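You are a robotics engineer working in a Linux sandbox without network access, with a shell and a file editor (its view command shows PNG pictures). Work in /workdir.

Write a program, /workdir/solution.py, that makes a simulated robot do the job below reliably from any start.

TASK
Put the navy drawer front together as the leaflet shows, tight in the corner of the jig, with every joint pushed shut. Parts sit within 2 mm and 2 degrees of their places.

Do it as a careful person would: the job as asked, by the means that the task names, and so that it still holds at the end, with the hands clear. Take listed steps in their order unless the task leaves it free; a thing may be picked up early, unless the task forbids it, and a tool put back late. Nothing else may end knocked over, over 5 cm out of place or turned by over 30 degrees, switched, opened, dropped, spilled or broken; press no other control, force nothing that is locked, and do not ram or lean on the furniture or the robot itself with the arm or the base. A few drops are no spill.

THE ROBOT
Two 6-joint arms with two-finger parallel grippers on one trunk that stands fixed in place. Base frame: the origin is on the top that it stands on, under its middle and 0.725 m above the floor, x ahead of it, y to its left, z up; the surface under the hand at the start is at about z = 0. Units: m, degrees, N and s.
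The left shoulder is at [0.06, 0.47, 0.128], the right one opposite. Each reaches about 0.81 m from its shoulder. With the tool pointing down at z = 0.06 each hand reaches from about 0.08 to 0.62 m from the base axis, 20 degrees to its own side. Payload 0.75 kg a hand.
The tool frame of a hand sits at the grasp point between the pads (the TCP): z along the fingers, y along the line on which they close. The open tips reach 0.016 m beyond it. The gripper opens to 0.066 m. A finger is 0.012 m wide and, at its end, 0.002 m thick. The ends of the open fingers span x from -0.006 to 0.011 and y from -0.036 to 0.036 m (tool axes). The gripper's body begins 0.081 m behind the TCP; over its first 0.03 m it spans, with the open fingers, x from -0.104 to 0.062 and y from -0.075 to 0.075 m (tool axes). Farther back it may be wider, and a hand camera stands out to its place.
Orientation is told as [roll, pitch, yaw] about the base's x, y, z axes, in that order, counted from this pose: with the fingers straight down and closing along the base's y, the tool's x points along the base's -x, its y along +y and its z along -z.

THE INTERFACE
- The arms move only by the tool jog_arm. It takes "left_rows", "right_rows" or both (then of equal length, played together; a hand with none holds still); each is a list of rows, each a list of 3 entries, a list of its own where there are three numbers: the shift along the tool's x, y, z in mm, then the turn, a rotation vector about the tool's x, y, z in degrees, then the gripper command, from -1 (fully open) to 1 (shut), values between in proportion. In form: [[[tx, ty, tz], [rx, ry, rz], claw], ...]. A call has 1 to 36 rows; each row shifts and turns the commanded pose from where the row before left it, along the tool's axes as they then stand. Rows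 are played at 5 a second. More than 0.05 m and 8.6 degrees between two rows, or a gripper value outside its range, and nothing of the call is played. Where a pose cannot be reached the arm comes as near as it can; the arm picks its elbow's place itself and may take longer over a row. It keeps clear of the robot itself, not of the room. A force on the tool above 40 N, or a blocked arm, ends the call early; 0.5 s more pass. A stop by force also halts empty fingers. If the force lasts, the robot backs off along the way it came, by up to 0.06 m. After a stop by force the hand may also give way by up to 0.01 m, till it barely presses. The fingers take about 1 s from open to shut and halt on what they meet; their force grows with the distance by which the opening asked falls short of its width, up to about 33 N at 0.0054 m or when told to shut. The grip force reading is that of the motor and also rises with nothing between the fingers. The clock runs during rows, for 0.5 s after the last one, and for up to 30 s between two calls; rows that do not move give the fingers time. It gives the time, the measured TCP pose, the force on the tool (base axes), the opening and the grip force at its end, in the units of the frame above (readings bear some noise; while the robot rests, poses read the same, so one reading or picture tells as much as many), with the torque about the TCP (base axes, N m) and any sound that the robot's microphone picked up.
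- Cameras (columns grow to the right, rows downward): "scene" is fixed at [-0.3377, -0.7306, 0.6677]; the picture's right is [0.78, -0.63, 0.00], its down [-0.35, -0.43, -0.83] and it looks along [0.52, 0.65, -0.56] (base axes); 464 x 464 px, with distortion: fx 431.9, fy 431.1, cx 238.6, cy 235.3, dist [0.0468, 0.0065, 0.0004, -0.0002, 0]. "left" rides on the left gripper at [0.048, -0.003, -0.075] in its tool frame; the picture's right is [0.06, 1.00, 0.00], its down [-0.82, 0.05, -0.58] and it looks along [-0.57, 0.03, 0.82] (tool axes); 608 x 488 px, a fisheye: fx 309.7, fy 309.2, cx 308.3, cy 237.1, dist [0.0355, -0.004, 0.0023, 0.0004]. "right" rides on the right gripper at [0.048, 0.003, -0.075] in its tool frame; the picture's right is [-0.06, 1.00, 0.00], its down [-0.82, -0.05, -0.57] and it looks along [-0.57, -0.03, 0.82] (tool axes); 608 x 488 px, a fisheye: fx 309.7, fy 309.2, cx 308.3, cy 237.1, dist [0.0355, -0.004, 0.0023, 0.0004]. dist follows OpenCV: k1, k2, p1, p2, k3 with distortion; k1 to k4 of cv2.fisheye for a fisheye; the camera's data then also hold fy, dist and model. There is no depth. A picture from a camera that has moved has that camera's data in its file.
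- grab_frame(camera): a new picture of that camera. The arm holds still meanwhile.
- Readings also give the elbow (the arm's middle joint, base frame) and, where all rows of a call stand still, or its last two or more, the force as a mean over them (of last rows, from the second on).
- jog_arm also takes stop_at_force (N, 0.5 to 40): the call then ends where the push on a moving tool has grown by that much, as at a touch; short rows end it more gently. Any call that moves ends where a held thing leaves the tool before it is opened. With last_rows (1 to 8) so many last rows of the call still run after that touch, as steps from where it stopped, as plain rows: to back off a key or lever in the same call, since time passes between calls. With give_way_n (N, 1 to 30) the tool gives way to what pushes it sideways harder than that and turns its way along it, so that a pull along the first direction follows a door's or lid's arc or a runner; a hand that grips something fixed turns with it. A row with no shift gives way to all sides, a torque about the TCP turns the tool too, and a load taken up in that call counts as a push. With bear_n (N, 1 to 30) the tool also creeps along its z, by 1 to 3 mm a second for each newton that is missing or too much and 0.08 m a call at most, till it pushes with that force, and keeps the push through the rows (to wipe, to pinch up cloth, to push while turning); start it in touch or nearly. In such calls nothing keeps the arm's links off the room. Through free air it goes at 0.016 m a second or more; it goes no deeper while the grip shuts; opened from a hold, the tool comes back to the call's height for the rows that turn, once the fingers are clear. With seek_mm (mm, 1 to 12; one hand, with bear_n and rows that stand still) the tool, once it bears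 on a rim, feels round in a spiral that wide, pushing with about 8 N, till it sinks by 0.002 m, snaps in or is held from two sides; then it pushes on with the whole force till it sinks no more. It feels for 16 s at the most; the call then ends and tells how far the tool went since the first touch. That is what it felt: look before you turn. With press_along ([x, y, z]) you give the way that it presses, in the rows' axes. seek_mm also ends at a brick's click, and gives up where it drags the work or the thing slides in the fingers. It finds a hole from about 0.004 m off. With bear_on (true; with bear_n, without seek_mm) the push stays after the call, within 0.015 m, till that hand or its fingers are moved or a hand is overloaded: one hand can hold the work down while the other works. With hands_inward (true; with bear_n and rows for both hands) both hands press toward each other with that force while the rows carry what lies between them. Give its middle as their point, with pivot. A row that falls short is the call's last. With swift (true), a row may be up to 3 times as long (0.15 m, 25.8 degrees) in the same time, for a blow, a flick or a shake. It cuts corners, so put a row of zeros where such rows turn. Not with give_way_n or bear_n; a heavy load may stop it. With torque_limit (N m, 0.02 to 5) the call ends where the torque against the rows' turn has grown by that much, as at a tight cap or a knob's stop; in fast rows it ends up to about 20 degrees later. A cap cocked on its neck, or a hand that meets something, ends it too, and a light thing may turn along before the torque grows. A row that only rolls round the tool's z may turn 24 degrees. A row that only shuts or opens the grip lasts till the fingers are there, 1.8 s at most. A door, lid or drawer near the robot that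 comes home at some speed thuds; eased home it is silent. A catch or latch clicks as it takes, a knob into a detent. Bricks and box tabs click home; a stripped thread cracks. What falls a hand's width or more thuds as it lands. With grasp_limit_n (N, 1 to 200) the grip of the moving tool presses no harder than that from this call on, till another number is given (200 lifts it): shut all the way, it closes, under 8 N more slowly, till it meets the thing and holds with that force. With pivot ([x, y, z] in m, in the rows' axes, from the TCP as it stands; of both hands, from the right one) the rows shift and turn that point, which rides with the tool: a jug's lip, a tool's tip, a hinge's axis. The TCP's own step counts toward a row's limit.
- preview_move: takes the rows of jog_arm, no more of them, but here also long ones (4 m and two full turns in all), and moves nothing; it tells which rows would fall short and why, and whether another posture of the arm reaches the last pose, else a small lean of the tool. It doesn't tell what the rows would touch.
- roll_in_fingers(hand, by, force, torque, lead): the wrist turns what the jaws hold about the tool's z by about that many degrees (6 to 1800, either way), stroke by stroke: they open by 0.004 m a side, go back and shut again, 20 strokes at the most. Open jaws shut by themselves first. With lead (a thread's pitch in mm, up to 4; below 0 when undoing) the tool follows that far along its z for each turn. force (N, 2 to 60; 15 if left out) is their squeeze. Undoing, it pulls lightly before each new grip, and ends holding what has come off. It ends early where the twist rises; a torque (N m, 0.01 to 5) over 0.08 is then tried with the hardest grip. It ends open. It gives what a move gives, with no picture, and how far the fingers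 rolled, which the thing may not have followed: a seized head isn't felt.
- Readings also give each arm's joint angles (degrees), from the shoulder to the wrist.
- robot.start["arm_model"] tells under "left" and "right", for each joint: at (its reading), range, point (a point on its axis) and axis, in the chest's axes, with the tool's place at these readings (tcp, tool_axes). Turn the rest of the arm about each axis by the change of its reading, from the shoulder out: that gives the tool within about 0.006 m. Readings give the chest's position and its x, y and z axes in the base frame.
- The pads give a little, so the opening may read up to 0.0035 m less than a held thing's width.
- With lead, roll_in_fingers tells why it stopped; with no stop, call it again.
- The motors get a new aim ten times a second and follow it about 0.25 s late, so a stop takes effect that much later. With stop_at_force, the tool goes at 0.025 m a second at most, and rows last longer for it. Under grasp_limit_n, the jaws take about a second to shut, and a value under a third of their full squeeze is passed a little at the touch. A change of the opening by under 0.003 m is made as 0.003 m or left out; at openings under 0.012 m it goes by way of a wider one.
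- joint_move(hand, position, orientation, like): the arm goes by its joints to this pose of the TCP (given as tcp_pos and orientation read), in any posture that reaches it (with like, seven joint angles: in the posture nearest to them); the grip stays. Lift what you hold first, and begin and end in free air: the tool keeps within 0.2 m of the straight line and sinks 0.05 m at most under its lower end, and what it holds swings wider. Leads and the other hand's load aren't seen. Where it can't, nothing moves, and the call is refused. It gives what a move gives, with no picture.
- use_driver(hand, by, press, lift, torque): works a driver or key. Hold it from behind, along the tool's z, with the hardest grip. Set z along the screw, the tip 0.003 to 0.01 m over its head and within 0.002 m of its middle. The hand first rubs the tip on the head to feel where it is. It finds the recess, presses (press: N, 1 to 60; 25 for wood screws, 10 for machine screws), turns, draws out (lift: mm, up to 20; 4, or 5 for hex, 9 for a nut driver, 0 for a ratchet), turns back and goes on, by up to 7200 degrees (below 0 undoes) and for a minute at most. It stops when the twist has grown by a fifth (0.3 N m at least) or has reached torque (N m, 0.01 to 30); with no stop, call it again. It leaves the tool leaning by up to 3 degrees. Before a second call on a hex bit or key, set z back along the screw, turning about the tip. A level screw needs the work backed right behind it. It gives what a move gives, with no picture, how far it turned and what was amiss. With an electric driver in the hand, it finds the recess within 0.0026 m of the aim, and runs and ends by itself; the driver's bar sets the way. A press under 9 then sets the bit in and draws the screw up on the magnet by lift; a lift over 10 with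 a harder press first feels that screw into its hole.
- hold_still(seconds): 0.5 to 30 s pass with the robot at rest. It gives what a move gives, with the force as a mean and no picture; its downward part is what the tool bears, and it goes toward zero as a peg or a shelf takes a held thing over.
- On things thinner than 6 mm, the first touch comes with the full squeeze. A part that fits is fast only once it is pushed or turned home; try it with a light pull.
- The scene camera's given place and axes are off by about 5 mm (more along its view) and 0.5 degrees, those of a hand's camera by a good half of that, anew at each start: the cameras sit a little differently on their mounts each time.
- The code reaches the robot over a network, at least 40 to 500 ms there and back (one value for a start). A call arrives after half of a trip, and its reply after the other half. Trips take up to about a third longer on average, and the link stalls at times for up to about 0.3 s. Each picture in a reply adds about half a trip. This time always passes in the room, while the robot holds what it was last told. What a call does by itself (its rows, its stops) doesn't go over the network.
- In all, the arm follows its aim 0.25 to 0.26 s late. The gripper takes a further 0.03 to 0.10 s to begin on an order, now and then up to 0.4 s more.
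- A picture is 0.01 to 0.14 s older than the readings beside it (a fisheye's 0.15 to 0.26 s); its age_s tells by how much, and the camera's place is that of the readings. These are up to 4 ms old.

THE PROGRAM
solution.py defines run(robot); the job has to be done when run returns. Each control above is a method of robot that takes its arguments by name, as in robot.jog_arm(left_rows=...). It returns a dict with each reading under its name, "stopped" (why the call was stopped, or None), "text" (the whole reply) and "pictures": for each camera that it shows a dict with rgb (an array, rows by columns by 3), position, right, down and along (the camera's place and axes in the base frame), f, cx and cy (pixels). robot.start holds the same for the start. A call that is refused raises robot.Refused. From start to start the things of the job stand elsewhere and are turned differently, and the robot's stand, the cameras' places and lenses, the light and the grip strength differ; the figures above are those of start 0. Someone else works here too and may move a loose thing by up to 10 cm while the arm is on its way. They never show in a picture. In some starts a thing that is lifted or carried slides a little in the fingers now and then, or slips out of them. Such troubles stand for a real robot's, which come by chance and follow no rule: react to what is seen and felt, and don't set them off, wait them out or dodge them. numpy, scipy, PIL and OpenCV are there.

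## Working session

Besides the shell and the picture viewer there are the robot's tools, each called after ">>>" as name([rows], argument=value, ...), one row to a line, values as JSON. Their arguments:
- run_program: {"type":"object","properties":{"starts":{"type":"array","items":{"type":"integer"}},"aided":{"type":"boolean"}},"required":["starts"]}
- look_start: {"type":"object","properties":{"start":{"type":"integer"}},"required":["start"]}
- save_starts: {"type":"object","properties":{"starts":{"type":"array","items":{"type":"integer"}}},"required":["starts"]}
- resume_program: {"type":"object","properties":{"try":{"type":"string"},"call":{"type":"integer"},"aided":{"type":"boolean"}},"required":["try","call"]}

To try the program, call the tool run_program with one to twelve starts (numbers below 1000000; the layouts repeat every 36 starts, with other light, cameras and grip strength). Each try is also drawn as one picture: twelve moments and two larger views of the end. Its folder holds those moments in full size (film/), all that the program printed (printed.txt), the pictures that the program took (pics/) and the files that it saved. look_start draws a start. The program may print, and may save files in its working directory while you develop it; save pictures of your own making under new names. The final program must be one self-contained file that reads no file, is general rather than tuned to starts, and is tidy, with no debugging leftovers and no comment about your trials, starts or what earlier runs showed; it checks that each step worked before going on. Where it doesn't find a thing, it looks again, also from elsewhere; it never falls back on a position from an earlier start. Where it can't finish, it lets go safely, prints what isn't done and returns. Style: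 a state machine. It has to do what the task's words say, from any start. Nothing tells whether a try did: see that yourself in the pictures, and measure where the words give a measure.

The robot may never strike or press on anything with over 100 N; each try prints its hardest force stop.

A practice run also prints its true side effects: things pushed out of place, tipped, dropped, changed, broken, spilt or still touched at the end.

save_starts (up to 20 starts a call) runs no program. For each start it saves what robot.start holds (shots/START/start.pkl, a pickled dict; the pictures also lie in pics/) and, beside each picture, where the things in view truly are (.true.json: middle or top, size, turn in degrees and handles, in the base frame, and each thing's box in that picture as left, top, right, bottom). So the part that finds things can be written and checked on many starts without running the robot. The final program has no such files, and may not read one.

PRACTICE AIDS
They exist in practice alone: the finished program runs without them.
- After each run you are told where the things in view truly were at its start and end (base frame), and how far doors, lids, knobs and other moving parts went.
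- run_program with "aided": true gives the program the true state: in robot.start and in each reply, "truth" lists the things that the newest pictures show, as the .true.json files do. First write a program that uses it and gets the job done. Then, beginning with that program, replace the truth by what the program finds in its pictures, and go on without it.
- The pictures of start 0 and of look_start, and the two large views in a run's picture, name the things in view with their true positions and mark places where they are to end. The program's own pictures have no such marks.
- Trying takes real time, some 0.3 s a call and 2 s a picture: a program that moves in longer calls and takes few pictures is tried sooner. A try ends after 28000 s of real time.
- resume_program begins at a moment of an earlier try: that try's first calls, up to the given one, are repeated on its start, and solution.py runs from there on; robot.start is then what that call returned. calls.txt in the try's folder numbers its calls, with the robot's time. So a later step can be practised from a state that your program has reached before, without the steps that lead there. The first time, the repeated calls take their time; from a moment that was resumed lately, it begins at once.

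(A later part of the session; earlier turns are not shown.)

```bash
cd /workdir && sed -n 1,330p src/f_job.py
```

```text
# ---------------------------------------------------------------- the job

class Place:
    """Where a part ends in the jig, where it is set down before it is pushed there, and along which axes it joins."""

    def __init__(self, name, shape, x, y, yaw, lead, joins):
        self.name, self.shape, self.joins = name, shape, joins
        self.T = flat_pose(x * MM, y * MM, DIM["board"] * MM, yaw * DEG)
        self.landing = pose(np.r_[lead, 0] * -MM) @ self.T


def leaflet_steps():
    half, across, along = DIM["width"] / 2, DIM["stile"], 2 * DIM["width"] + DIM["rail"]
    return [Place("left stile", STILE, -across / 2, -half, 180, (8, 14), ()),
            Place("far rail", RAIL, -half, -along / 2, 90, (14, 16), (1,)),
            Place("panel", PANEL, -across / 2, -along / 2, 90, (24, 16), (0, 1)),
            Place("near rail", RAIL, half - across, -along / 2, -90, (20, 16), (0, 1)),
            Place("right stile", STILE, -across / 2, half - along, 0, (8, 20), (1,))]


HALF_TURN = flat_pose(0, 0, 0, np.pi)
TRAVEL_HEIGHT = 52 * MM
LIGHT, FIRM = 8, (26, 34, 42, 42, 42)       # N; firm pushes grow try by try
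SHUT, ALLOWED = 0.7 * MM, 1.5 * MM
MOST_TROUBLES = 8
LOOKOUTS = [(0.27, 0.30, 0.27, -90, 10), (0.30, 0.36, 0.27, 0, 10), (0.30, 0.36, 0.27, 90, 10),
            (0.26, 0.28, 0.27, -135, 0), (0.40, 0.42, 0.27, 20, 10), (0.30, 0.10, 0.27, 0, 10),
            (0.28, 0.55, 0.27, 45, 10), (0.24, 0.20, 0.27, -170, 10), (0.42, 0.36, 0.27, -60, 10)]
FLAT_STRAYS = [flat_pose(x * MM, y * MM, 0, yaw * DEG) for x, y, yaw in
               [(0, 0, 0), (0, 0, 4), (0, 0, -4)] + [(k * x, k * y, 0) for k in (8, -8, 16, -16) for x, y in ((1, 0), (0, 1))]]
HELD_STRAYS = [pose((x * MM, 0, z * MM), rot(pitch * DEG * EY)) for x, z in ((0, 0), (0, -6), (12, 0), (-12, 0))
               for pitch in (0, 7, -7, 15, -15)]


def in_place(body):
    """Whether the last fit found the body's edges where they ought to be."""
    if body.seen < 12 or body.support < 0.55:
        return False
    return body.shape is JIG or not (sides_found(body) < 0.35).any()


def apart(a, b):
    return np.linalg.norm((a - b)[:2, 3])


def extent(part):
    corners = [(x, y, 0) for low, high in part.shape.solids for x in (low[0], high[0]) for y in (low[1], high[1])]
    corners = apply(part.T, corners)
    return corners.min(0), corners.max(0)


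def shortfall(part, axis):
    """How far the part still has to go along the axis, at the two ends of the side on which it is pushed."""
    corners = np.array([(x, y, 0) for x in (-0.5, 0.5) for y in (-0.5, 0.5)]) * (part.shape.length, part.shape.width, 0)
    home = apply(part.target, corners)
    ends = np.argsort(home[:, axis])[:2]
    return (home - apply(part.T, corners))[ends[np.argsort(home[ends, 1 - axis])], axis]


class Job:
    def __init__(self, robot):
        self.robot = robot
        self.arms = [Arm(robot, "left"), Arm(robot, "right")]
        self.places = leaflet_steps()
        self.jig = Body(JIG, np.eye(4))
        self.loose, self.built, self.hints, self.visited, self.lookouts = [], [], [], [], []
        self.room = self.arm = self.part = self.held = None
        self.troubles = 0

    @property
    def place(self):
        return self.places[len(self.built)]

    # seeing

    def look(self, *parts):
        """Take a picture and fit the jig, what is built and these parts to it; each is told whether it was `found`."""
        view = self.arm.view(self.arm.snap())
        bodies = trying = [self.jig, *self.built, *parts]
        before = [body.T for body in bodies]
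        while trying:
            view.T = view.expected
            for body, T in zip(bodies, before):
                body.T = T
            fit(view, trying, view.doubt, (12, 8, 5, 3, 3), [body for body in bodies + self.loose if body not in trying])
            amiss = [body for body in trying if body.seen >= 12 and not in_place(body)]
            if not amiss:
                break
            worst = min(amiss, key=lambda body: body.support)
            trying = [body for body in trying if body is not worst]
        for body, T in zip(bodies, before):
            body.found, body.missed = body in trying and in_place(body), body not in trying
            body.T = body.T if body.found else T
        if any(body.found for body in bodies):
            self.arm.learn(view)
        else:
            view.T, view.spread = view.expected, view.doubt
        return view

    def refind(self, view, part, strays):
        """Look for a part that was missed a little way off."""
        camera, expected, fits = view.T, part.T, []
        scenery = [body for body in [self.jig, *self.built, *self.loose] if body is not part]
        for stray in strays:
            part.T = expected @ stray
            fit(view, [part], view.spread, (12, 8, 5, 3, 3), scenery)
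            if in_place(part) and part.support > 0.8 and part.seen > 40:
                fits.append((-part.good.sum(), len(fits), part.T, part.spread))
            view.T = camera
        part.found = bool(fits)
        part.T, part.spread = min(fits)[2:] if fits else (expected, part.spread)
        say('refind',part.shape.name,part.found,fmt(offset(part.T,expected)))  # dev

    def track(self):
        view = self.look(self.part)
        if not self.part.found:
            raise Trouble("the part is not where it was")
        return view

    def scan(self):
        """Look for loose parts from where the hand is; what shows only in part is kept as a hint."""
        view = self.look()
        for shape, T in navy_spots(view, self.built):
            part = identify(view, shape, T, [self.jig, *self.built])
            if part:
                twins = [other for other in self.loose if apart(part.T, other.T) < (0.12 if other.shape is part.shape else 0.03)]
                self.loose = [other for other in self.loose if other not in twins or other.view is view] + [part]
                part.view = view
            else:
                self.hints.append(T)
        return view

    def survey(self, part, turn):
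        """Measure the built parts from where this one shows well."""
        low, high = extent(part)
        self.overlook(pose(np.r_[(low + high)[:2] / 2, 0]), high - low + 20 * MM, 0.13, 3, turn)
        for each in self.built:
            each.sigma = flat_sigma(2 * MM, 1 * DEG)
        view = self.look()
        if part.missed:
            self.refind(view, part, FLAT_STRAYS)
        self.report()  # dev
        for each in self.built:
            each.sigma = None
            if each.found:
                each.measured |= np.sqrt(np.diag(each.spread)[:2]) < 0.7 * MM
            each.T = pose([min(0, shortfall(each, axis).mean()) for axis in (0, 1)] + [0]) @ each.T
        say('   measured',[p.measured*1 for p in self.built])  # dev

    def report(self):  # dev
        say(' ',CALL[0],self.arm.side[0],'jig',int(self.jig.found),round(self.jig.support,2),*[f'| {p.found:d} {p.support:.2f} {fmt(offset(p.T,p.target))[[0,1,5]]}' for p in self.built])  # dev

    # moving

    def clearance(self, T):
        if self.room is None:
            return np.inf
        load = np.inf if self.held is None else self.room.clearance(T @ self.held, self.part.shape.solids)
        return min(load, self.room.clearance(T, HAND))

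    def strain(self, arm, *poses):
        """How awkward these poses are for the arm: 0 is easy, infinite is out of the question."""
        total = 0
        for T in poses:
            clear = self.clearance(T)
            leeway = arm.leeway(arm.posture(T)) if clear > 0 else -1
            if leeway < 0:
                return np.inf
            total += 3 * max(0, 1 - leeway / (15 * DEG)) ** 2 + 4 * max(0, 1 - clear / (35 * MM)) ** 2
        return total

    def easiest(self, arm, options):
        """Of (cost, pose) options, the least sum of cost and strain, and its pose."""
        best = (np.inf, None)
        for cost, T in sorted(options, key=lambda option: option[0]):
            if cost < best[0]:
                best = min(best, (cost + self.strain(arm, T), T), key=lambda option: option[0])
        return best

    def take_turn(self, options, loyalty):
        """Hand the work to the arm with the easiest of its options, and give that pose; None if neither has one."""
        best = [self.easiest(arm, options(arm)) for arm in self.arms]
        n = int(np.argmin([cost + loyalty * (arm is not self.arm) for (cost, _), arm in zip(best, self.arms)]))
        if best[n][1] is not None:
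            self.use(self.arms[n])
        return best[n][1]

    def routes(self, arm, start, end):
        """Lists of poses to go through, the shortest first."""
        yield [start, end]
        halfway = list(arm.line(start, end, 30 * MM))
        halfway = halfway[len(halfway) // 2]
        shifts = [np.array([x, y, z]) for x in np.arange(-3, 4) * 0.04 for y in np.arange(-2, 3) * 0.06 for z in (0, 0.08)]
        for shift in sorted(shifts, key=lambda shift: np.linalg.norm(shift * (1, 1, 2))):
            for turned in (halfway, start, end):
                yield [start, pose(halfway[:3, 3] + shift, turned[:3, :3]), end]
            yield [start, pose(shift) @ start, pose(shift) @ end, end]

    def travel(self, arm, goal):
        """Up, across by a clear way, and down to the goal."""
        start, end = (raised(T, max(0, TRAVEL_HEIGHT - tip_of(T)[2])) for T in (arm.tool, goal))
        wanted = min(20 * MM, self.clearance(start) - 3 * MM, self.clearance(end) - 3 * MM)
        for route in self.routes(arm, start, end):
            poses = (T for a, b in zip(route, route[1:]) for T in arm.line(a, b, 25 * MM))
            if all(self.clearance(T) >= wanted for T in poses) and arm.path(route, 30 * MM):
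                if len(route)>2: say('via',[ft(T) for T in route])  # dev
                arm.move(*route)
                arm.settle(end, 7 * MM, 2)
                if end[2, 3] > goal[2, 3]:
                    arm.move(goal, pace=10 * MM)
                return
        raise Trouble(f"the {arm.side} hand has no clear way to its goal")

    def side_pose(self, arm, x, y, z, heading=0, lean=0):
        """A pose given in the base frame for the left arm, and mirrored for the right one."""
        sign = np.sign(arm.points[0, 1])
        return arm.frame @ tool_pose((x, sign * y, z), sign * heading * DEG, lean * DEG)

    def park(self, arm):
        arm.gap = FULL_OPENING
        self.travel(arm, self.side_pose(arm, 0.29, 0.44, 0.24))

    def use(self, arm):
        """Get the other hand out of the way."""
        if arm is not self.arm:
            self.park(self.arms[arm is self.arms[0]])
            self.arm = arm

    def overlook(self, T, size, height, loyalty, turn=0.0):
        """Bring a hand to where it sees the whole of a rectangle round T, facing along it or turned by `turn`."""
        rim = apply(T, [(x * size[0], y * size[1], 0.02) for x in np.linspace(-0.5, 0.5, 5) for y in np.linspace(-0.5, 0.5, 5)])
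        yaw = yaw_of(T) + (size[1] > size[0]) * np.pi / 2
        poses = [(abs(np.sin(heading - yaw - turn)) * (3 if turn else 0.5) + abs(lean - 5) / 30 + 6 * abs(back) + 15 * abs(up),
                  tool_pose(T[:3, 3] * (1, 1, 0) - back * towards(heading) + (height + up) * EZ, heading, lean * DEG))
                 for heading in yaw + np.arange(8) * np.pi / 4 for lean in (12, 0, 24, -15, -30)
                 for back in (-0.03, 0, 0.03, 0.06, 0.1) for up in (0, 0.04, -0.03)]

        def options(arm):
            facing = heading_of(arm.tool)
            return [(cost + 15 * (1 - arm.sees(tool, rim)) + abs(wrap(heading_of(tool) - facing)) / 5, tool) for cost, tool in poses]
        goal = self.take_turn(options, loyalty)
        if goal is None:
            raise Trouble("neither hand can look there")
        self.arm.gap = FULL_OPENING
        self.travel(self.arm, goal)

    # states

    def calibrate(self):
        """Find the jig with each hand, and learn from it how the camera sits and how the arm errs."""
        views = []
        for arm in self.arms[::-1]:
            self.use(arm)
            views.append(self.locate_jig(arm))
            y = -0.10 if arm.side == "left" else -0.24
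            for heading, lean, z in ((0, 5, 0.16), (60, 0, 0.13), (-60, 0, 0.13)):
                goal = tool_pose((-0.10, y, z), heading * DEG, lean * DEG)
                if self.strain(arm, goal) < np.inf:
                    self.travel(arm, goal)
                    views.append(self.look())
            for spot in LOOKOUTS[:2]:
                self.travel(arm, self.side_pose(arm, *spot))
                views.append(self.scan())
        self.room = Room(self.arms[0].frame, [arm.points[0] for arm in self.arms], find_leaflet(views))
        say('leaflet',fp(find_leaflet(views)),'base',fp(inverse(self.arms[0].frame)))  # dev
        self.lookouts = [(arm, spot) for spot in LOOKOUTS[2:] for arm in self.arms]
        return self.search

    def locate_jig(self, arm):
        pictures = [self.robot.start["pictures"][arm.side]]
        for x, y in ((0.27, 0), (0.24, 0.07), (0.30, -0.07), (0.20, 0), (0.32, 0.07)):
            arm.forget(np.eye(4))
            self.travel(arm, tool_pose((x, y + 0.03 + 0.05 * np.sign(arm.points[0, 1]), 0.26), 0, -5 * DEG))
            pictures.append(arm.snap())
            arm.mount, match = fit_mount([View(picture, arm.mount, FULL_OPENING) for picture in pictures], FULL_OPENING, arm.given_mount)
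            arm.forget(find_jig(arm.view(pictures[-1]))[1])
            view = arm.lens = arm.view(pictures[-1])
            fit(view, [self.jig], view.doubt, (20, 12, 8, 5, 3, 3))
            say('mount',round(match,2),'jig',round(self.jig.support,2),self.jig.seen)  # dev
            if match > 0.5 and in_place(self.jig):
                arm.learn(view)
                return view
        raise Trouble("the jig was not found")

    def search(self):
        """Follow up a hint or go to a lookout, till all parts are known."""
        wanted = [place.shape for place in self.places[len(self.built):]]
        if all(sum(part.shape is shape for part in self.loose) >= wanted.count(shape) for shape in wanted):
            return self.choose
        while self.hints:
            T = self.hints.pop()
            T = flat_pose(*T[:2, 3], 0, yaw_of(T))
            visits = sum(apart(T, other) < 0.05 for other in self.visited)
            if (visits < 2 and all(apart(T, part.T) > 0.04 for part in self.loose) and (inverse(self.arm.frame) @ T)[0, 3] > 0.03
                    and self.room.clearance(T, [(np.zeros(3), np.zeros(3))]) > 0.01):
                self.visited.append(T)
                say('hint',fp(inverse(self.arms[0].frame)@T))  # dev
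                self.overlook(T, (0.27, 0.1), 0.2, 0.7, visits * (1 + self.troubles % 3) * np.pi / 4)
                self.scan()
                return self.search
        if not self.lookouts:
            return self.choose
        arm, spot = self.lookouts.pop(0)
        if self.strain(arm, self.side_pose(arm, *spot)) < np.inf:
            self.use(arm)
            arm.gap = FULL_OPENING
            self.travel(arm, self.side_pose(arm, *spot))
            self.scan()
        return self.search

    def best_hold(self, arm, part):
        """The best way to take the part and set it down: cost, the tool's pose in the part's frame, the landing pose."""
        landings = [self.place.landing, self.place.landing @ HALF_TURN][:1 + (part.shape is PANEL)]
        around = [self.jig, *self.built, *[other for other in self.loose if other is not part]]
        gap = min(FULL_OPENING, part.shape.width + 11 * MM)
        options = [(abs(lean) / 10 + (lean > 0) + abs(shift) / 12, lean, shift)
                   for lean in (0, -10, 10, -20, 20, -30) for shift in (0, 20, -20, 40, -40)]
        best = (np.inf, None, None)
        for cost, lean, shift in sorted(options):
            for heading in (0, np.pi) if cost < best[0] else ():
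                hold = tip_pose((shift * MM, 0, (1 if part.shape is PANEL else 3) * MM), heading, lean * DEG)
                taking = self.strain(arm, part.T @ hold, raised(part.T @ hold, 0.06)) + crowding(part.T @ hold, gap, around) / MM
                for landing in landings if cost + taking < best[0] else ():
                    total = cost + taking + self.strain(arm, landing @ hold, raised(landing @ hold, 0.05))
                    if total < best[0]:
                        best = (total, hold, landing)
        return best
```

```bash
cd /workdir && sed -n 331,570p src/f_job.py; cat dev/hook.py dev/build.py
```

```text
    def choose(self):
        """Pick a part for the next place, and a hand. A part on the jig goes first, then those on the left."""
        say([(p.shape.name,fp(inverse(self.arms[0].frame)@p.T)) for p in self.loose])  # dev
        options = [(self.best_hold(arm, part)[0] - 3 * (part.T[1, 3] > 0) - 30 * (part.T[2, 3] > 3 * MM) - part.groove_known, part, arm)
                   for part in self.loose if part.shape is self.place.shape for arm in self.arms]
        cost, part, arm = min(options, key=lambda option: option[0], default=(np.inf, None, None))
        if cost == np.inf:
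            self.loose = [other for other in self.loose if other.shape is not self.place.shape]
            raise Trouble(f"no {self.place.shape.name} was found within reach")
        self.use(arm)
        self.part = part
        return self.grasp if self.part.groove_known else self.inspect

    def inspect(self):
        """Look at the part from the side to learn where its groove is."""
        arm, part, evidence, seen = self.arm, self.part, 0, []
        arm.gap = FULL_OPENING
        while abs(evidence) < 0.013:
            _, goal = self.easiest(arm, [
                ((lean + 25) / 20 + abs(slant) / 20 + 3 * seen.count(side),
                 part.T @ flat_pose(0, 0, 0, slant * DEG) @ tool_pose((0, side * back, 0.09), -side * np.pi / 2, lean * DEG))
                for side in (1, -1) for slant in (0, 25, -25) for lean, back in ((-25, 0.06), (-10, 0.075), (5, 0.09), (20, 0.11))])
            if goal is None or len(seen) == 3:
                raise Trouble("the groove cannot be made out")
            self.travel(arm, goal)
            side, bands = banding(self.track(), part)
            say('bands',side,bands)  # dev
            seen.append(side)
            evidence += 0 if np.isnan(bands) else side * (bands - 0.05)
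        if evidence < 0:
            part.T = part.T @ HALF_TURN
        part.groove_known = True
        return self.choose

    def grasp(self):
        arm, part = self.arm, self.part
        cost, hold, self.landing = self.best_hold(arm, part)
        say('hold',round(cost,1),ft(hold),np.arcsin(hold[0,2])/DEG)  # dev
        arm.gap = FULL_OPENING
        self.travel(arm, part.T @ raised(hold, 0.07))
        self.track()
        arm.gap = min(FULL_OPENING, part.shape.width + 11 * MM)
        arm.move(part.T @ raised(hold, 0.04), pace=12 * MM)
        self.track()
        for _ in range(5):
            arm.move(part.T @ raised(hold, part.shape.height + 4 * MM), pace=8 * MM)
            self.track()
            miss = apply(inverse(part.T), tip_of(arm.tool)) - tip_of(hold)
            say('hover',miss/MM)  # dev
            if abs(miss[1]) < (arm.opening - part.shape.width) / 2 - 2.2 * MM:
                break
        for _ in range(3):
            arm.move(part.T @ hold, pace=6 * MM, touch=True)
            self.track()
            miss = apply(inverse(part.T), tip_of(arm.tool)) - tip_of(hold)
            say('down',miss/MM,arm.force)  # dev
            if miss[2] < 2.5 * MM:
                break
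        if miss[2] > 4 * MM:
            raise Trouble("the fingers did not get down beside the part")
        arm.grip(0)
        self.held = inverse(pose(miss * (1, 0, 1)) @ hold)
        self.loose.remove(part)
        say('grip',arm.opening*1000,self.robot.last[arm.side+'_finger_force'],arm.force)  # dev
        self.feel_load()
        return self.carry

    def holding(self):
        return self.held is not None and abs(self.arm.opening - self.part.shape.width + 1 * MM) < 4 * MM

    def feel_load(self):
        if not self.holding():
            raise Trouble("the part is not in the fingers")

    def watch_load(self):
        """Measure how the part lies in the fingers."""
        arm, part = self.arm, self.part
        self.feel_load()
        part.T, part.sigma = arm.tool @ self.held, np.r_[np.array([8, 1, 3]) * MM, np.array([1, 5, 1]) * DEG]
        view = self.look(part)
        if not part.found:
            self.refind(view, part, HELD_STRAYS)
        say('load',part.found,round(part.support,2),fmt(offset(inverse(part.T)@self.arm.tool@self.held,np.eye(4))),self.arm.opening*1000)  # dev
        if part.found:
            self.held = inverse(arm.tool) @ part.T

    def carry(self):
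        arm = self.arm
        arm.move(raised(arm.tool, max(10 * MM, TRAVEL_HEIGHT - tip_of(arm.tool)[2])), pace=10 * MM)
        self.watch_load()
        self.travel(arm, raised(self.landing @ inverse(self.held), 0.038))
        self.watch_load()
        return self.set_down

    def set_down(self):
        arm, part = self.arm, self.part
        for _ in range(4):
            arm.move(raised(self.landing @ inverse(self.held), 0.023), pace=8 * MM)
            arm.settle(raised(self.landing @ inverse(self.held), 0.023), 2 * MM, 2)
            self.watch_load()
            miss = offset(part.T, raised(self.landing, 0.023))
            if np.abs(miss[:2]).max() < 2.5 * MM and np.abs(miss[3:]).max() < 2 * DEG:
                break
        for _ in range(3):
            arm.move(raised(self.landing @ inverse(self.held), -1.5 * MM), pace=6 * MM, touch=True)
            self.watch_load()
            say('landed',fmt(offset(part.T,self.landing)),arm.force)  # dev
            if part.T[2, 3] - self.landing[2, 3] < 3 * MM:
                break
        arm.grip(part.shape.width + 6 * MM)
        part.T, part.sigma = flat_pose(*part.T[:2, 3], self.landing[2, 3], yaw_of(part.T)), None
        part.measured, part.joins = np.zeros(2, bool), self.place.joins
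        part.target = self.place.T @ (HALF_TURN if self.landing[:3, 0] @ self.place.T[:3, 0] < 0 else np.eye(4))
        self.built.append(part)
        self.part = self.held = None
        self.tries = np.zeros((len(self.built), 2), int)
        arm.move(raised(arm.tool, 0.04), pace=8 * MM)
        return self.check

    def exposed(self):
        """The built parts and axes that are open to a push, the newest part first; the rest lies behind these."""
        last = len(self.built) - 1
        pairs = [(last, 0), (last, 1)] + [(number, 1) for number in range(last - 1, 0, -1) if last < 4]
        return pairs + [(3, 0)] * (last == 4) + [(0, 0)] * (last > 0)

    def check(self):
        """Measure what is built, and pick the next push, if one is needed."""
        done = len(self.built) == len(self.places)
        for number, axis in self.exposed():
            part, tries = self.built[number], self.tries[number, axis]
            newest = part is self.built[-1]
            for turn in np.array([0, 2, 1]) * np.pi / 4:
                if (newest or done) and not part.measured[axis]:
                    self.survey(part, turn)
            if newest and not part.measured[axis]:
                self.part = self.built.pop()
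                raise Trouble(f"the {self.place.name} is not where it was put")
            if part.measured[axis] and shortfall(part, axis).max() > (SHUT if tries < 2 else ALLOWED):
                if tries == len(FIRM):
                    return self.give_up
                spread = np.ptp([shortfall(each, axis).max() for each in self.built if each.measured[axis]])
                firm = spread > SHUT and (axis in part.joins or not newest or tries > 0) or tries > 1
                self.order = number, axis, FIRM[tries] if firm else LIGHT
                return self.push
        return self.finish if done else self.search

    def push(self):
        """Push a part with the fingertips toward the far fence (axis 0) or the left one (axis 1)."""
        number, axis, force = self.order
        part, way, across = self.built[number], np.eye(3)[axis], np.eye(3)[1 - axis]
        self.tries[number, axis] += 1
        low, high = extent(part)
        ends, side = shortfall(part, axis), (high - low)[1 - axis]
        gap = 14 * MM if part.shape is RAIL and axis == 1 else min(side - 26 * MM, FULL_OPENING)
        point = (low + high) / 2
        point[axis], point[2] = low[axis] - 13 * MM, (DIM["board"] + 3.5) * MM
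        if part.shape is RAIL and axis == 1:
            point -= part.T[:3, 1] * DIM["tongue"] * MM / 2
        elif side > 0.1 and abs(ends[1] - ends[0]) > SHUT and ends.max() < 9 * MM:
            point += across * np.sign(ends[1] - ends[0]) * (side - gap - 30 * MM) / 2
        poses = [(abs(lean + 10) / 10, tip_pose(point, axis * np.pi / 2, lean * DEG)) for lean in (-10, -18, 0, 8)]
        start = self.take_turn(lambda arm: [(cost + force * abs(np.cross(point - apply(arm.frame, arm.points[0]), way)[2]), T)
                                            for cost, T in poses], 0.7)
        if start is None:
            raise Trouble("neither hand can push there")
        arm = self.arm
        say('shove',arm.side,'part',number,'axis',axis,'force',force,ft(start),'to go',ends/MM)  # dev
        arm.gap = FULL_OPENING
        self.travel(arm, raised(start, 0.05))
        self.look()
        self.report()  # dev
        for each in self.built:
            each.measured[:] = False
        arm.gap = gap
        arm.move(raised(start, 0.021), pace=8 * MM)
        arm.settle(raised(start, 0.021), 2 * MM)
        arm.move(start, pace=6 * MM)
        arm.settle(start, 2 * MM, 1)
        say(' before',(tip_of(arm.tool)-tip_of(start))/MM,arm.force)  # dev
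        home = 7 * MM + ends.mean()

        def gone():
            return (tip_of(arm.tool) - tip_of(start)) @ way
        slant = way - 0.12 * EZ + 0.12 * across * (shortfall(part, 1 - axis).mean() < 3 * MM)
        try:
            arm.move(pose(way * (home + 1 * MM)) @ start, pace=4 * MM, touch=True)
            say(' slid',(tip_of(arm.tool)-tip_of(start)-way*home)/MM,arm.force)  # dev
            for newtons in np.linspace(LIGHT, force, round((force - LIGHT) / 6) + 1):
                arm.press(pose(way * gone()) @ start, newtons * slant)
                say(' press',round(newtons),(tip_of(arm.tool)-tip_of(start)-way*home)/MM,offset(arm.tool,start)[3:]/DEG,arm.force)  # dev
        except Trouble:
            pass
        part.T = pose(way * np.clip(gone() - 7 * MM, 0, max(0, ends.mean()))) @ part.T
        arm.press(arm.tool, 0 * way)
        say(' eased',(tip_of(arm.tool)-tip_of(start)-way*home)/MM,arm.force)  # dev
        arm.move(pose(-7 * MM * way + 2 * MM * EZ) @ arm.tool, pace=4 * MM)
        say(' back',(tip_of(arm.tool)-tip_of(start)-way*home)/MM,arm.force)  # dev
        arm.move(raised(arm.tool, 0.035), pace=12 * MM)
        return self.check

    def recover(self):
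        """Go on with a part that is still held; else let go, rise, and look afresh."""
        arm, part = self.arm, self.part
        if self.held is not None:
            arm.grip(0)
            if self.holding():
                return self.carry
        if part is not None:
            self.loose = [other for other in self.loose if other is not part]
            self.hints = [part.T if self.held is None else arm.tool @ self.held]
        self.visited, self.lookouts = [], [(each, spot) for spot in LOOKOUTS for each in self.arms]
        self.part = self.held = None
        arm.grip(min(FULL_OPENING, max(arm.gap, arm.opening + 6 * MM)))
        arm.move(raised(arm.tool, max(0, TRAVEL_HEIGHT - tip_of(arm.tool)[2])), pace=10 * MM)
        if self.room is None:
            return self.calibrate
        return self.search if part is not None or not self.built else self.check

    def finish(self):
        self.park(self.arm)
        print("The drawer front is together in the corner of the jig.")

    def give_up(self):
        print("Not done")
        self.park(self.arm)


def run(robot):
    job = Job(robot)
    state = job.calibrate
    while state:
        say('==',CALL[0],state.__name__)  # dev
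        try:
            state = state()
        except Trouble as trouble:
            say('TROUBLE',CALL[0],trouble)  # dev
            job.troubles += 1
            state = job.recover if job.troubles < MOST_TROUBLES else job.give_up if job.troubles == MOST_TROUBLES else None
import pickle as _pk, traceback as _tb
LOG=[];_txt=open('log.txt','w')
np.set_printoptions(precision=1,suppress=True,linewidth=250)
def say(*a): print(*a,file=_txt,flush=True)
def fmt(v): return np.r_[v[:3]/MM,v[3:]/DEG]
def fp(T): return np.r_[T[:3,3]/MM,yaw_of(T)/DEG]
def ft(T): return np.r_[T[:3,3]/MM,heading_of(T)/DEG]
CALL=[0]
class Spy:
    def __init__(s,r): s.r=r;s.start=r.start;s.Refused=r.Refused;s.truth=r.start.get('truth')
    def jog_arm(s,**k):
        CALL[0]+=1;d=s.last=s.r.jog_arm(**k)
        if d['stopped']: say('  STOP',CALL[0],d['stopped'])
        extra=[l for l in d['text'].splitlines() if not l.startswith(('t:','left_','right_','chest','left joints','right joints','stops so far','stopped in'))]
        if extra: say('  TEXT',CALL[0],extra)
        return d
    def grab_frame(s,**k):
        CALL[0]+=1;d=s.r.grab_frame(**k);s.truth=d.get('truth');return d
    def __getattr__(s,n): return getattr(s.r,n)
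_view=Arm.view
def view(self,picture):
    v=_view(self,picture)
    v.log=dict(call=CALL[0],side=self.side,picture={k:x for k,x in picture.items() if k!='rgb'},jpg=cv2.imencode('.png',np.asarray(picture['rgb']))[1],mount=self.mount,opening=self.opening,expected=v.T,doubt=v.doubt,q=self.q,frame=self.frame,truth=self.robot.truth,fits=[])
    LOG.append(v.log);return v
Arm.view=view
_fit=fit
def fit(view,bodies,*a,**k):
    b0=[b.T for b in bodies];T0=view.T
    r=_fit(view,bodies,*a,**k)
    if hasattr(view,'log'): view.log['fits'].append(dict(T0=T0,T=view.T,spread=view.spread,bodies=[(b.shape.name,t,b.T,b.sigma,b.rows.astype(np.float32),b.support) for b,t in zip(bodies,b0)]))
    return r
_run=run
def run(robot):
    try: _run(Spy(robot))
    except Exception: say(_tb.format_exc());print(_tb.format_exc()[-600:])
    _pk.dump((LOG,{k:v for k,v in robot.start.items() if k!='pictures'}),open('log.pkl','wb'))
import sys,glob
src=''.join(open(f).read() for f in sorted(glob.glob('/workdir/src/[a-y]_*.py')))
if len(sys.argv)==1: src=''.join(l for l in src.splitlines(True) if not l.rstrip().endswith('# dev'))
for f in sys.argv[1:]: src+='\n\n'+open(f).read()
open('/workdir/solution.py','w').write(src)
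compile(src,'s','exec');print(len(src.splitlines()),'lines')
```

```bash
cd /workdir && cat src/b_shapes.py src/c_view.py; cat dev/vis.py dev/sh.py dev/forces.py
```

```text
# ---------------------------------------------------------------- shapes
# A part's frame lies in the middle of its underside, x along it, the groove on +y.
# The jig's frame lies on the bench under the inner corner, x ahead, y to the left.

DIM = dict(width=49.1, thick=18.9, stile=140.0, rail=202.0, tongue=8.5, lip=6.4, panel_w=59.0, panel_t=12.6,
           field_l=207.2, field_w=48.5, board=11.6, fence=11.1, fence_w=26.0, far_l=340.0, left_l=150.0,
           board_x=175.0, board_y=345.0, s1=20.0, s2=170.0, s3=320.0, s4=30.0, s5=130.0, s6=165.0, s7=15.0, s8=330.0, sm=13.0, head=1.4)

DARK, PALE, CREASE = 0, 1, 2


class Shape:
    """Solid boxes, the edges that show in pictures, and screw heads."""

    def __init__(self, name, length=0.0, width=0.0, height=0.0):
        self.name, self.length, self.width, self.height = name, length, width, height
        self.navy_length, self.navy_width = length, width
        self.solids, self.navy, self.edges, self.screws = [], [], [], np.zeros((0, 3))

    def solid(self, low, high, navy=False):
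        self.solids.append((np.array(low, float), np.array(high, float)))
        self.navy.append(navy)

    def edge(self, a, b, inward, look, facing=(), weight=1.0):
        """It shows when the camera lies on the positive side of all the `facing` normals."""
        self.edges.append((np.array(a, float), np.array(b, float), np.array(inward, float), look, facing, weight))

    def navy_block(self, tenon=0.0):
        """`tenon` is the height of a tenon's top, on which the block's ends then stand."""
        hx, hy, top = self.length / 2, self.width / 2, self.height
        self.solid((-hx, -hy, 0), (hx, hy, top), True)
        for sign in (-1, 1):
            for out, a, b in ((sign * EY, np.array([-hx, sign * hy, 0]), np.array([hx, sign * hy, 0])),
                              (sign * EX, np.array([sign * hx, -hy, 0]), np.array([sign * hx, hy, 0]))):
                self.edge(a + top * EZ, b + top * EZ, -out, DARK, (-out,))
                self.edge(a + top * EZ, b + top * EZ, -out, CREASE, (out,), 0.5)
                if tenon and out[0]:
                    a, b = a + tenon * EZ, b + tenon * EZ - DIM["tongue"] * MM * EY
                self.edge(a, b, EZ, DARK, (out,), 0.7)
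            for side in (-1, 1):
                foot = np.array([sign * hx, side * hy, 0])
                if not tenon and side < 0:
                    self.edge(foot, foot + top * EZ, -sign * EX, DARK, (side * EY, -sign * EX))
                    self.edge(foot, foot + top * EZ, -side * EY, DARK, (-side * EY, sign * EX))

    def top_face(self, x0, x1, y0, y1, z, look, sides="nfrl", weight=1.0):
        for key, a, b, inward in (("n", (x0, y0, z), (x0, y1, z), EX), ("f", (x1, y0, z), (x1, y1, z), -EX),
                                  ("r", (x0, y0, z), (x1, y0, z), EY), ("l", (x0, y1, z), (x1, y1, z), -EY)):
            if key in sides:
                self.edge(a, b, inward, look, (), weight)


def make_shapes(DIM):
    d = {k: v * MM for k, v in DIM.items()}
    stile = Shape("stile", d["stile"], d["width"], d["thick"])
    stile.navy_block()
    rail = Shape("rail", d["rail"], d["width"], d["thick"])
    rail.navy_block(d["panel_t"])
    reach = d["rail"] / 2 + d["tongue"]
    rail.solid((-reach, -d["width"] / 2, d["lip"]), (reach, d["width"] / 2 - d["tongue"], d["panel_t"]))
    panel = Shape("panel", 2 * reach, d["panel_w"], d["panel_t"])
    panel.solid((-reach, -d["panel_w"] / 2, d["lip"]), (reach, d["panel_w"] / 2, d["panel_t"]))
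    panel.solid((-d["field_l"] / 2, -d["field_w"] / 2, d["lip"]), (d["field_l"] / 2, d["field_w"] / 2, d["panel_t"]), True)
    panel.solid((-d["rail"] / 2, d["tongue"] - d["panel_w"] / 2, 0), (d["rail"] / 2, d["panel_w"] / 2 - d["tongue"], d["lip"]))
    panel.top_face(-d["field_l"] / 2, d["field_l"] / 2, -d["field_w"] / 2, d["field_w"] / 2, d["panel_t"], DARK)
    panel.navy_length, panel.navy_width = d["field_l"], d["field_w"]
    jig = Shape("jig")
    z0, z1, w = d["board"], d["board"] + d["fence"], d["fence_w"]
    jig.solid((-d["board_x"], -d["board_y"], 0), (w, w, z0))
    jig.solid((0, -d["far_l"], z0), (w, 0, z1))
    jig.solid((-d["left_l"], 0, z0), (w, w, z1))
    jig.top_face(0, w, -d["far_l"], 0, z1, PALE, "nfr")
    jig.top_face(-d["left_l"], 0, 0, w, z1, PALE, "nrl")
    jig.top_face(0, w, 0, w, z1, PALE, "fl")
    jig.top_face(-d["board_x"], 0, -d["board_y"], w, z0, PALE, "nr", 0.7)
    m = d["sm"]
    jig.screws = np.array([(m, -d["s1"], z1), (m, -d["s2"], z1), (m, -d["s3"], z1), (-d["s4"], m, z1), (-d["s5"], m, z1),
                           (-d["s6"], d["s7"], z0), (-d["s6"], -d["s8"], z0)]) + d["head"] * EZ
    return stile, rail, panel, jig


STILE, RAIL, PANEL, JIG = make_shapes(DIM)


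class Body:
    def __init__(self, shape, T, sigma=None):
        self.shape, self.T, self.sigma = shape, T, sigma
        self.groove_known = shape is PANEL


# ---------------------------------------------------------------- pictures

# The outline of a finger in tool axes; y counts outward from its pad.
FINGER = np.array([(17.8, 22.6, -29.2), (8.6, 0.8, 18.8), (-1.2, 0.2, 17.3), (-26.2, 7.0, -52.7)]) * MM
FINGER_COVER = [np.array(points) * MM for points in (
    [(22.4, 33.5, -53.2), (8.6, 0.8, 18.8), (-1.2, 0.2, 17.3), (-28, 6.8, -55), (-30, 6, -80), (-30, 60, -80)],
    [(26, 7, -44.6), (26, 60, -44.6), (-10, 60, -80), (-10, 20, -60)])]


def finger_points(outline, opening, side):
    return (outline + opening / 2 * EY) * (1, side, 1)


def sample(image, uv):
    uv = np.asarray(uv, np.float32)
    if not uv.size:
        return np.zeros(uv.shape[:-1] + image.shape[2:], image.dtype)
    grid = uv.reshape(len(uv), -1, 2)
    out = cv2.remap(image, grid[..., 0], grid[..., 1], cv2.INTER_LINEAR, borderMode=cv2.BORDER_CONSTANT)
    return out.reshape(uv.shape[:-1] + image.shape[2:])


def find_steps(image, uv, normal, reach):
    """Along each normal, within `reach` pixels: where the image rises most, and by how much."""
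    along = np.arange(-reach - 1.5, reach + 1.51, 0.5)
    line = uv[:, None] + along[None, :, None] * normal[:, None]
    across = normal[:, None, ::-1] * (-1, 1)
    profile = sum(sample(image, line + k * across) for k in (-1.5, 0, 1.5)) / 3
    rise, along = profile[:, 4:] - profile[:, :-4], along[2:-2]
    best = np.argmax((rise * np.exp(-0.5 * (along / (1.2 * reach)) ** 2))[:, 1:-1], axis=1) + 1
    a, b, c = (rise[np.arange(len(best)), best + k] for k in (-1, 0, 1))
    return along[best] + 0.5 * np.clip(0.5 * (a - c) / np.minimum(a - 2 * b + c, -1e-6), -1, 1), b


def blocked(eye, points, bodies, navy_only=False):
    """Which lines from the eye to the points run through a body."""
    hit = np.zeros(len(points), bool)
    for body in bodies:
        back = inverse(body.T)
        start = apply(back, eye)
        way = apply(back, points) - start
        way[np.abs(way) < 1e-9] = 1e-9
        for (low, high), navy in zip(body.shape.solids, body.shape.navy):
            if navy or not navy_only:
                t0, t1 = (low + 0.4 * MM - start) / way, (high - 0.4 * MM - start) / way
                enter, leave = np.minimum(t0, t1).max(1), np.maximum(t0, t1).min(1)
                hit |= (enter < leave) & (enter < 1) & (leave > 0)
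    return hit


class View:
    """A hand camera's picture with its pose T in the room, as far as that is known."""

    def __init__(self, picture, mount, opening):
        self.focal = np.array([picture["f"], picture["fy"]])
        self.centre = np.array([picture["cx"], picture["cy"]])
        self.k = np.asarray(picture["dist"], float)
        self.rgb = np.asarray(picture["rgb"])
        self.colour = cv2.GaussianBlur(self.rgb.astype(np.float32), (0, 0), 0.7)
        self.T = np.eye(4)
        self.cover(mount, opening)
        red, green, blue = cv2.split(self.colour)
        bright = self.colour[(self.free > 0) & (red > 1.15 * blue + 5) & (red > 70)]
        self.wood = np.median(bright, axis=0) if len(bright) > 500 else np.array([175.0, 145.0, 115.0])
        red, green, blue = cv2.split((self.colour / self.wood).astype(np.float32))
        self.cool = cv2.GaussianBlur(np.log((blue + 0.08) / (red + 0.08)), (0, 0), 0.8)
        self.red, self.blue = red, blue
        self.warm = 1.6 * red - blue
        self.looks = {DARK: self.warm, PALE: -blue, CREASE: -blue}

    def cover(self, mount, opening):
        """Mark the pixels that the fingers and the lens rim leave free."""
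        free = np.zeros(self.rgb.shape[:2], np.uint8)
        cv2.circle(free, tuple(int(c) for c in self.centre), int(1.08 * self.focal[0]), 1, -1)
        for outline in FINGER_COVER:
            for side in (-1, 1):
                corners = finger_points(outline, opening, side)
                rim = np.concatenate([np.linspace(a, b, 12) for a, b in zip(corners, np.roll(corners, -1, 0))])
                cv2.fillPoly(free, [np.round(self.project(rim, mount)).astype(np.int32)], 0)
        free[-25:] = 0
        self.room = cv2.distanceTransform(np.pad(free, 1), cv2.DIST_L2, 3)[1:-1, 1:-1]
        self.free = (self.room > 4).astype(np.float32)

    def bend(self, angle):
        return 1 + angle ** 2 * np.polyval(self.k[::-1], angle ** 2)

    def project(self, points, T=None):
        local = apply(inverse(self.T if T is None else T), points)
        radius = np.hypot(local[..., 0], local[..., 1]) + 1e-12
        angle = np.minimum(np.arctan2(radius, local[..., 2]), 1.9)
        return self.centre + self.focal * local[..., :2] * (angle * self.bend(angle) / radius)[..., None]

    def slopes(self, points, T=None):
        """The change of each point's pixel with its place: n x 2 x 3."""
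        here = self.project(points, T)
        return np.stack([(self.project(points + 1e-5 * axis, T) - here) / 1e-5 for axis in np.eye(3)], -1)

    def top_view(self, image, frame, xs, ys, z):
        grid = np.stack(np.broadcast_arrays(xs[:, None], ys[None, :], z), -1)
        uv = self.project(apply(frame, grid))
        return sample(image, uv), sample(self.free, uv) > 0.99

    def outline(self, body, bodies, spacing=5.0):
        """Points on the body's edges that ought to show: place, outward normal in the picture, look, weight, edge."""
        eye = self.T[:3, 3]
        local_eye = apply(inverse(body.T), eye)
        found = []
        for number, (a, b, inward, look, facing, weight) in enumerate(body.shape.edges):
            coarse = self.project(apply(body.T, np.linspace(a, b, 9)))
            run = np.r_[0, np.cumsum(np.minimum(np.linalg.norm(np.diff(coarse, axis=0), axis=1), 300))]
            if run[-1] < 8:
                continue
            share = np.interp(np.linspace(3, run[-1] - 3, int(run[-1] / spacing) + 1), run, np.linspace(0, 1, 9))
            points = a + share[:, None] * (b - a)
            sight = unit(local_eye - points)
            for normal in facing:
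                under_groove = inward[2] and (normal[1] > 0 or normal[1] < 0 and not body.groove_known)
                keep = sight @ normal > (0.25 if look == CREASE else 0.4 if under_groove else 0)
                if look == CREASE:
                    keep &= ~blocked(eye, apply(body.T, points + normal * MM - 3 * MM * EZ), bodies)
                points, sight = points[keep], sight[keep]
            found.append(np.c_[points, np.tile(np.r_[unit(b - a), inward, look, weight, number], (len(points), 1))])
        found = np.concatenate(found) if found else np.zeros((0, 12))
        world = apply(body.T, found[:, :3])
        keep = (sample(self.room, self.project(world)) > 5) & ~blocked(eye, world, bodies)
        found, world = found[keep], world[keep]
        slopes = self.slopes(world)
        tangent, inward = (np.einsum("nij,nj->ni", slopes, found[:, k:k + 3] @ body.T[:3, :3].T) for k in (3, 6))
        normal = unit(tangent)[:, ::-1] * (-1, 1)
        normal *= -np.sign((normal * inward).sum(1))[:, None]
        gradient = np.einsum("ni,nij->nj", normal, slopes)
        beside = world + 4 * gradient / (gradient ** 2).sum(1, keepdims=True)
        others = [other for other in bodies if other is not body]
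        keep = (found[:, 9] != DARK) | ~blocked(eye, eye + 3 * (beside - eye), others, navy_only=True)
        keep &= (found[:, 9] == PALE) | ~blocked(eye, eye + 0.9 * (beside - eye), others)
        return found[keep, :3], normal[keep], found[keep, 9], found[keep, 10], found[keep, 11]

    def measure(self, body, bodies, reach):
        """Rows of: point on the body, pixel where it was seen, normal, weight (0 if it was not seen), edge."""
        points, normal, look, weight, edge = self.outline(body, bodies)
        uv = self.project(apply(body.T, points))
        for kind, least in ((DARK, 0.06), (PALE, 0.04), (CREASE, 0.025)):
            pick = np.flatnonzero(look == kind)
            if len(pick):
                shift, rise = find_steps(self.looks[kind], uv[pick], normal[pick], reach)
                uv[pick] += shift[:, None] * normal[pick]
                inner = uv[pick] - 3 * normal[pick]
                good = (rise > least) & (sample(self.room, uv[pick]) > 4)
                if kind == PALE:
                    good &= sample(self.red, inner) > 0.7
                else:
                    good &= sample(self.warm, inner) < 0.22
                if kind == CREASE:
                    good &= sample(self.red, uv[pick] + 2 * normal[pick]) < 0.45
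                weight[pick] *= good
        rows = np.c_[points, uv, normal, weight, edge]
        return np.r_[rows, self.measure_screws(body, bodies, reach)]

    def measure_screws(self, body, bodies, reach):
        rows = [np.zeros((0, 9))]
        for number, point in enumerate(body.shape.screws):
            world = apply(body.T, point[None])
            uv, slope = self.project(world), self.slopes(world)[0, :, :2]
            scale = np.linalg.svd(slope, compute_uv=False)
            if sample(self.room, uv)[0] < 4 + 4 * MM * scale[0] or scale[1] < 450 or blocked(self.T[:3, 3], world, bodies)[0]:
                continue
            span = min(reach / scale[1], 14 * MM) + 7 * MM
            steps = np.arange(-span, span, 0.5 * MM)
            patch, seen = self.top_view(self.cool, body.T, point[0] + steps, point[1] + steps, point[2])
            seen &= self.top_view(self.red, body.T, point[0] + steps, point[1] + steps, point[2])[0] > 0.3
            patch = np.where(seen, np.minimum(patch - np.median(patch), 0.3), 0).astype(np.float32)
            blob = cv2.GaussianBlur(patch, (0, 0), 4) - cv2.GaussianBlur(patch, (0, 0), 9)
            i, j = np.unravel_index(np.argmax(blob), blob.shape)
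            if blob[i, j] < 0.025 or min(i, j, len(steps) - 1 - i, len(steps) - 1 - j) < 10:
                continue
            mass = np.maximum(blob[i - 6:i + 7, j - 6:j + 7] - 0.6 * blob[i, j], 0)
            shift = [mass.sum(1) @ steps[i - 6:i + 7], mass.sum(0) @ steps[j - 6:j + 7], 0] / mass.sum()
            uv = self.project(apply(body.T, point + shift))
            rows.append([np.r_[point, uv, normal, 1.5, 100 + number] for normal in np.eye(2)])
        return np.concatenate(rows)

    def errors(self, body, rows):
        """Pixel errors of the rows, and their change with steps of the camera and of the body."""
        world = apply(body.T, rows[:, :3])
        error = ((self.project(world) - rows[:, 3:5]) * rows[:, 5:7]).sum(1)
        gradient = np.einsum("ni,nij->nj", rows[:, 5:7], self.slopes(world))
        by_camera = -np.c_[gradient, np.cross(world - self.T[:3, 3], gradient)]
        return error, by_camera, np.c_[gradient, np.cross(world - body.T[:3, 3], gradient)]


def camera_pose(picture):
    return pose(picture["position"], frame_of([picture["right"], picture["down"], picture["along"]]))


def fit_mount(views, opening, nominal):
    """The camera's place on the hand, from the outline of the fingers."""
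    shares = (np.linspace(0.3, 0.95, 14), np.linspace(0.2, 0.8, 5), np.linspace(0.05, 0.9, 16))
    points, tangents = [], []
    for side in (-1, 1):
        corners = finger_points(FINGER, opening, side)
        for a, b, share in zip(corners, corners[1:], shares):
            points += list(a + share[:, None] * (b - a))
            tangents += [side * unit(b - a)] * len(share)
    points, tangents = np.array(points), np.array(tangents)
    image = np.mean([np.minimum(view.red, 0.9) for view in views], axis=0)
    view, mount = views[0], nominal
    prior = 1 / np.r_[[3 * MM] * 3, [0.25 * DEG] * 3] ** 2
    for reach in (34, 24, 16, 10, 6, 4, 3):
        slopes = view.slopes(points, mount)
        normal = unit(np.einsum("nij,nj->ni", slopes, tangents))[:, ::-1] * (-1, 1)
        shift, rise = find_steps(image, view.project(points, mount), normal, reach)
        gradient = np.einsum("ni,nij->nj", normal, slopes)
        jacobian = -np.c_[gradient, np.cross(points - mount[:3, 3], gradient)]
        step = np.zeros(6)
        for _ in range(5):
            weight = (rise > 0.05) / (1 + ((jacobian @ step - shift) / (reach / 5)) ** 2)
            step = np.linalg.solve(jacobian.T @ (jacobian * weight[:, None]) + np.diag(prior),
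                                   jacobian.T @ (weight * shift) - prior * offset(mount, nominal))
        mount = nudged(mount, step)
    return mount, np.mean((rise > 0.05) & (np.abs(shift) < 1))


def fit(view, bodies, camera_doubt, reaches=(12, 8, 5, 3, 3), scenery=()):
    """Move the camera, and the bodies that have a sigma, till their edges lie on the picture's.

    Each body gets `seen` (edge points that ought to show, faint creases aside) and `support` (the share found in place)."""
    everything = list(bodies) + list(scenery)
    size = 6 * (1 + len(bodies))
    prior = np.zeros((size, size))
    prior[:6, :6] = np.linalg.inv(camera_doubt)
    for n, body in enumerate(bodies, 1):
        sigma = np.full(6, 1e-6) if body.sigma is None else body.sigma
        axes = np.kron(np.eye(2), body.T[:3, :3])
        prior[6 * n:6 * n + 6, 6 * n:6 * n + 6] = axes @ np.diag(1 / sigma ** 2) @ axes.T
    movers = [view] + list(bodies)
    starts = [mover.T for mover in movers]
    for reach in reaches:
        for body in bodies:
            body.rows = view.measure(body, everything, reach)
        for softness in (reach / 2, reach / 4, reach / 6):
            normal = prior.copy()
            pull = prior @ np.concatenate([offset(mover.T, start) for mover, start in zip(movers, starts)])
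            for n, body in enumerate(bodies, 1):
                error, by_camera, by_body = view.errors(body, body.rows)
                jacobian = np.c_[by_camera, by_body]
                weight = 0.25 * body.rows[:, 7] ** 2 / (1 + (error / max(softness, 0.7)) ** 2)
                index = np.r_[0:6, 6 * n:6 * n + 6]
                normal[np.ix_(index, index)] += jacobian.T @ (jacobian * weight[:, None])
                pull[index] += jacobian.T @ (weight * error)
            step = -np.linalg.solve(normal, pull)
            for n, mover in enumerate(movers):
                mover.T = nudged(mover.T, step[6 * n:6 * n + 6])
    spread = np.linalg.inv(normal)
    view.spread = spread[:6, :6]
    for n, body in enumerate(bodies, 1):
        body.spread = spread[6 * n:6 * n + 6, 6 * n:6 * n + 6]
        creases = [number for number, edge in enumerate(body.shape.edges) if edge[3] == CREASE]
        body.rows = body.rows[~np.isin(body.rows[:, 8], creases)]
        body.error = view.errors(body, body.rows)[0]
        body.good = (np.abs(body.error) < 1.5) & (body.rows[:, 7] > 0)
        body.seen = len(body.rows)
        body.support = body.good.mean() if body.seen else 0.0


def find_jig(view):
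    """The best match for the two pale fences in a view from above."""
    cell = 2.5 * MM
    xs, ys = np.arange(-0.1, 0.65, cell), np.arange(-0.55, 0.55, cell)
    width = int(round(DIM["fence_w"] * MM / cell))
    far, left = int(DIM["far_l"] * MM / cell), int(DIM["left_l"] * MM / cell)
    best = (-np.inf, None)
    for yaw in np.arange(-20, 20.1, 2) * DEG:
        frame = flat_pose(0, 0, 0, yaw)
        top, seen = view.top_view(view.blue, frame, xs, ys, (DIM["board"] + DIM["fence"]) * MM)
        top = cv2.blur(np.log(top + 0.05), (3, 3))
        score = 0
        for axis, length in ((0, far), (1, left)):
            def moved(image, by):
                return np.roll(image, by, axis)
            inside = np.minimum(moved(top, 2), moved(top, -2))
            ridge = np.clip(inside - np.maximum(moved(top, width - 2), moved(top, 2 - width)), -0.05, 0.15)
            ridge = (ridge * (seen & moved(seen, width) & moved(seen, -width))).astype(np.float32)
            size = (length, 3) if axis == 0 else (3, length)
            total = cv2.blur(ridge, size) * length * (1 if axis == 0 else 1.5)
            score = score + np.roll(np.roll(total, length // 2, 1 - axis), -width // 2, axis)
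        i, j = np.unravel_index(np.argmax(score), score.shape)
        if score[i, j] > best[0]:
            best = (score[i, j], frame @ pose((xs[i], ys[j], 0)))
    return best

import pickle,glob,sys,time
for _f in sorted(glob.glob('/workdir/src/[a-y]_*.py')): exec(compile(open(_f).read(),_f,'exec'))
np.set_printoptions(precision=2,suppress=True,linewidth=200)
def readT(rd,h): return pose(rd[h+'_tcp_pos'],Rotation.from_euler('xyz',rd[h+'_orientation'],degrees=True).as_matrix()@TOOL_DOWN)
def camT(p): return pose(p['position'],Rotation.from_matrix(np.array([p['right'],p['down'],p['along']]).T).as_matrix())
def overlay(view,bodies,gamma=0.7,mask=True,text=None):
    im=(255*(view.rgb/255.)**gamma).astype(np.uint8)
    if mask: im[(view.room>0)&(view.room<1.5)]=(255,255,0)
    for b in bodies:
        rows=getattr(b,'rows',None)
        if rows is None: continue
        uv=view.project(apply(b.T,rows[:,:3]))
        e=view.errors(b,rows)[0]
        for u,r,k in zip(uv,rows,e):
            c=(0,255,0) if r[7]>0 and abs(k)<1.5 else (255,0,0) if r[7]>0 else (255,0,255)
            cv2.circle(im,tuple(int(x) for x in np.round(u*16)),16*(1 if r[8]<100 else 5),c,-1 if r[8]<100 else 1,cv2.LINE_AA,4)
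    im=im[::-1,::-1].copy()
    if text: cv2.putText(im,text,(5,20),0,0.6,(255,60,60),2)
    return im
def mont(ims,cols,fn,sc=1):
    ims=list(ims)
    while len(ims)%cols: ims.append(ims[0]*0)
    M=np.vstack([np.hstack(ims[i:i+cols]) for i in range(0,len(ims),cols)])[...,::-1]
    if sc!=1: M=cv2.resize(M,None,fx=sc,fy=sc,interpolation=cv2.INTER_AREA)
    cv2.imwrite(fn,M)
SH={'short stile':STILE,'long rail':RAIL,'center panel':PANEL}
def truth_bodies(tr):
    return [Body(SH[t['name']],flat_pose(t['centre'][0],t['centre'][1],t['centre'][2]-t['size'][2]/2 if t['centre'][2]>0.011 else 0,t['yaw']*DEG)) for t in tr if t['name'] in SH]
def nominal_mount(p,T): return inverse(T)@camera_pose(p)
def load(d):
    LOG,st=pickle.load(open(d+'/log.pkl','rb'));return LOG,st
def remake(l,fitted=False):
    p=dict(l['picture']);p['rgb']=cv2.imdecode(l['jpg'],1)
    v=View(p,l['mount'],l['opening']);v.T=v.expected=l['expected'];v.doubt=l['doubt'];v.l=l
    if fitted and l['fits']: v.T=l['fits'][-1]['T']
    return v
exec(open('dev/vis.py').read())
SHP={x.name:x for x in(STILE,RAIL,PANEL,JIG)}
LOG,st=load(sys.argv[1]);ims=[]
for c in sys.argv[2:]:
    c=int(c)
    l=[l for l in LOG if l['call']>=abs(c)][0];v=remake(l);B=[]
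    if l['fits'] and c>0:
        f=l['fits'][0];v.T=f['T']
        for nm,t0,T,sg,rows,sup in f['bodies']:
            b=Body(SHP[nm],T);b.rows=rows.astype(float);B.append(b)
    ims.append(overlay(v,B,text=str(l['call']),mask=False))
mont(ims,min(3,len(ims)),'v/a.png',0.85 if len(ims)>2 else 1.25)
import sys,re,numpy as np
for d in sys.argv[1:]:
    print(d);row=None
    for l in open(d+'/log.txt'):
        n=[float(x) for x in re.findall(r'-?\d+\.?\d*',l)]
        if l.startswith('shove'):
            ax=int(n[1]);row=f"{l.split()[1][0]} p{int(n[0])} a{ax} go {n[-1]:4.1f}:" if n[2]>10 else None
        elif row and l.startswith(' slid'): row+=f" s{n[ax]:.1f}({-n[3+ax]:.0f})"
        elif row and l.startswith(' press'): row+=f" {n[0]:.0f}:{n[1+ax]:.1f}({-n[7+ax]:.0f})"
        elif row and 'STOP' in l: row+=' STOP'
        elif row and l.startswith(' back'): print(' ',row);row=None
```

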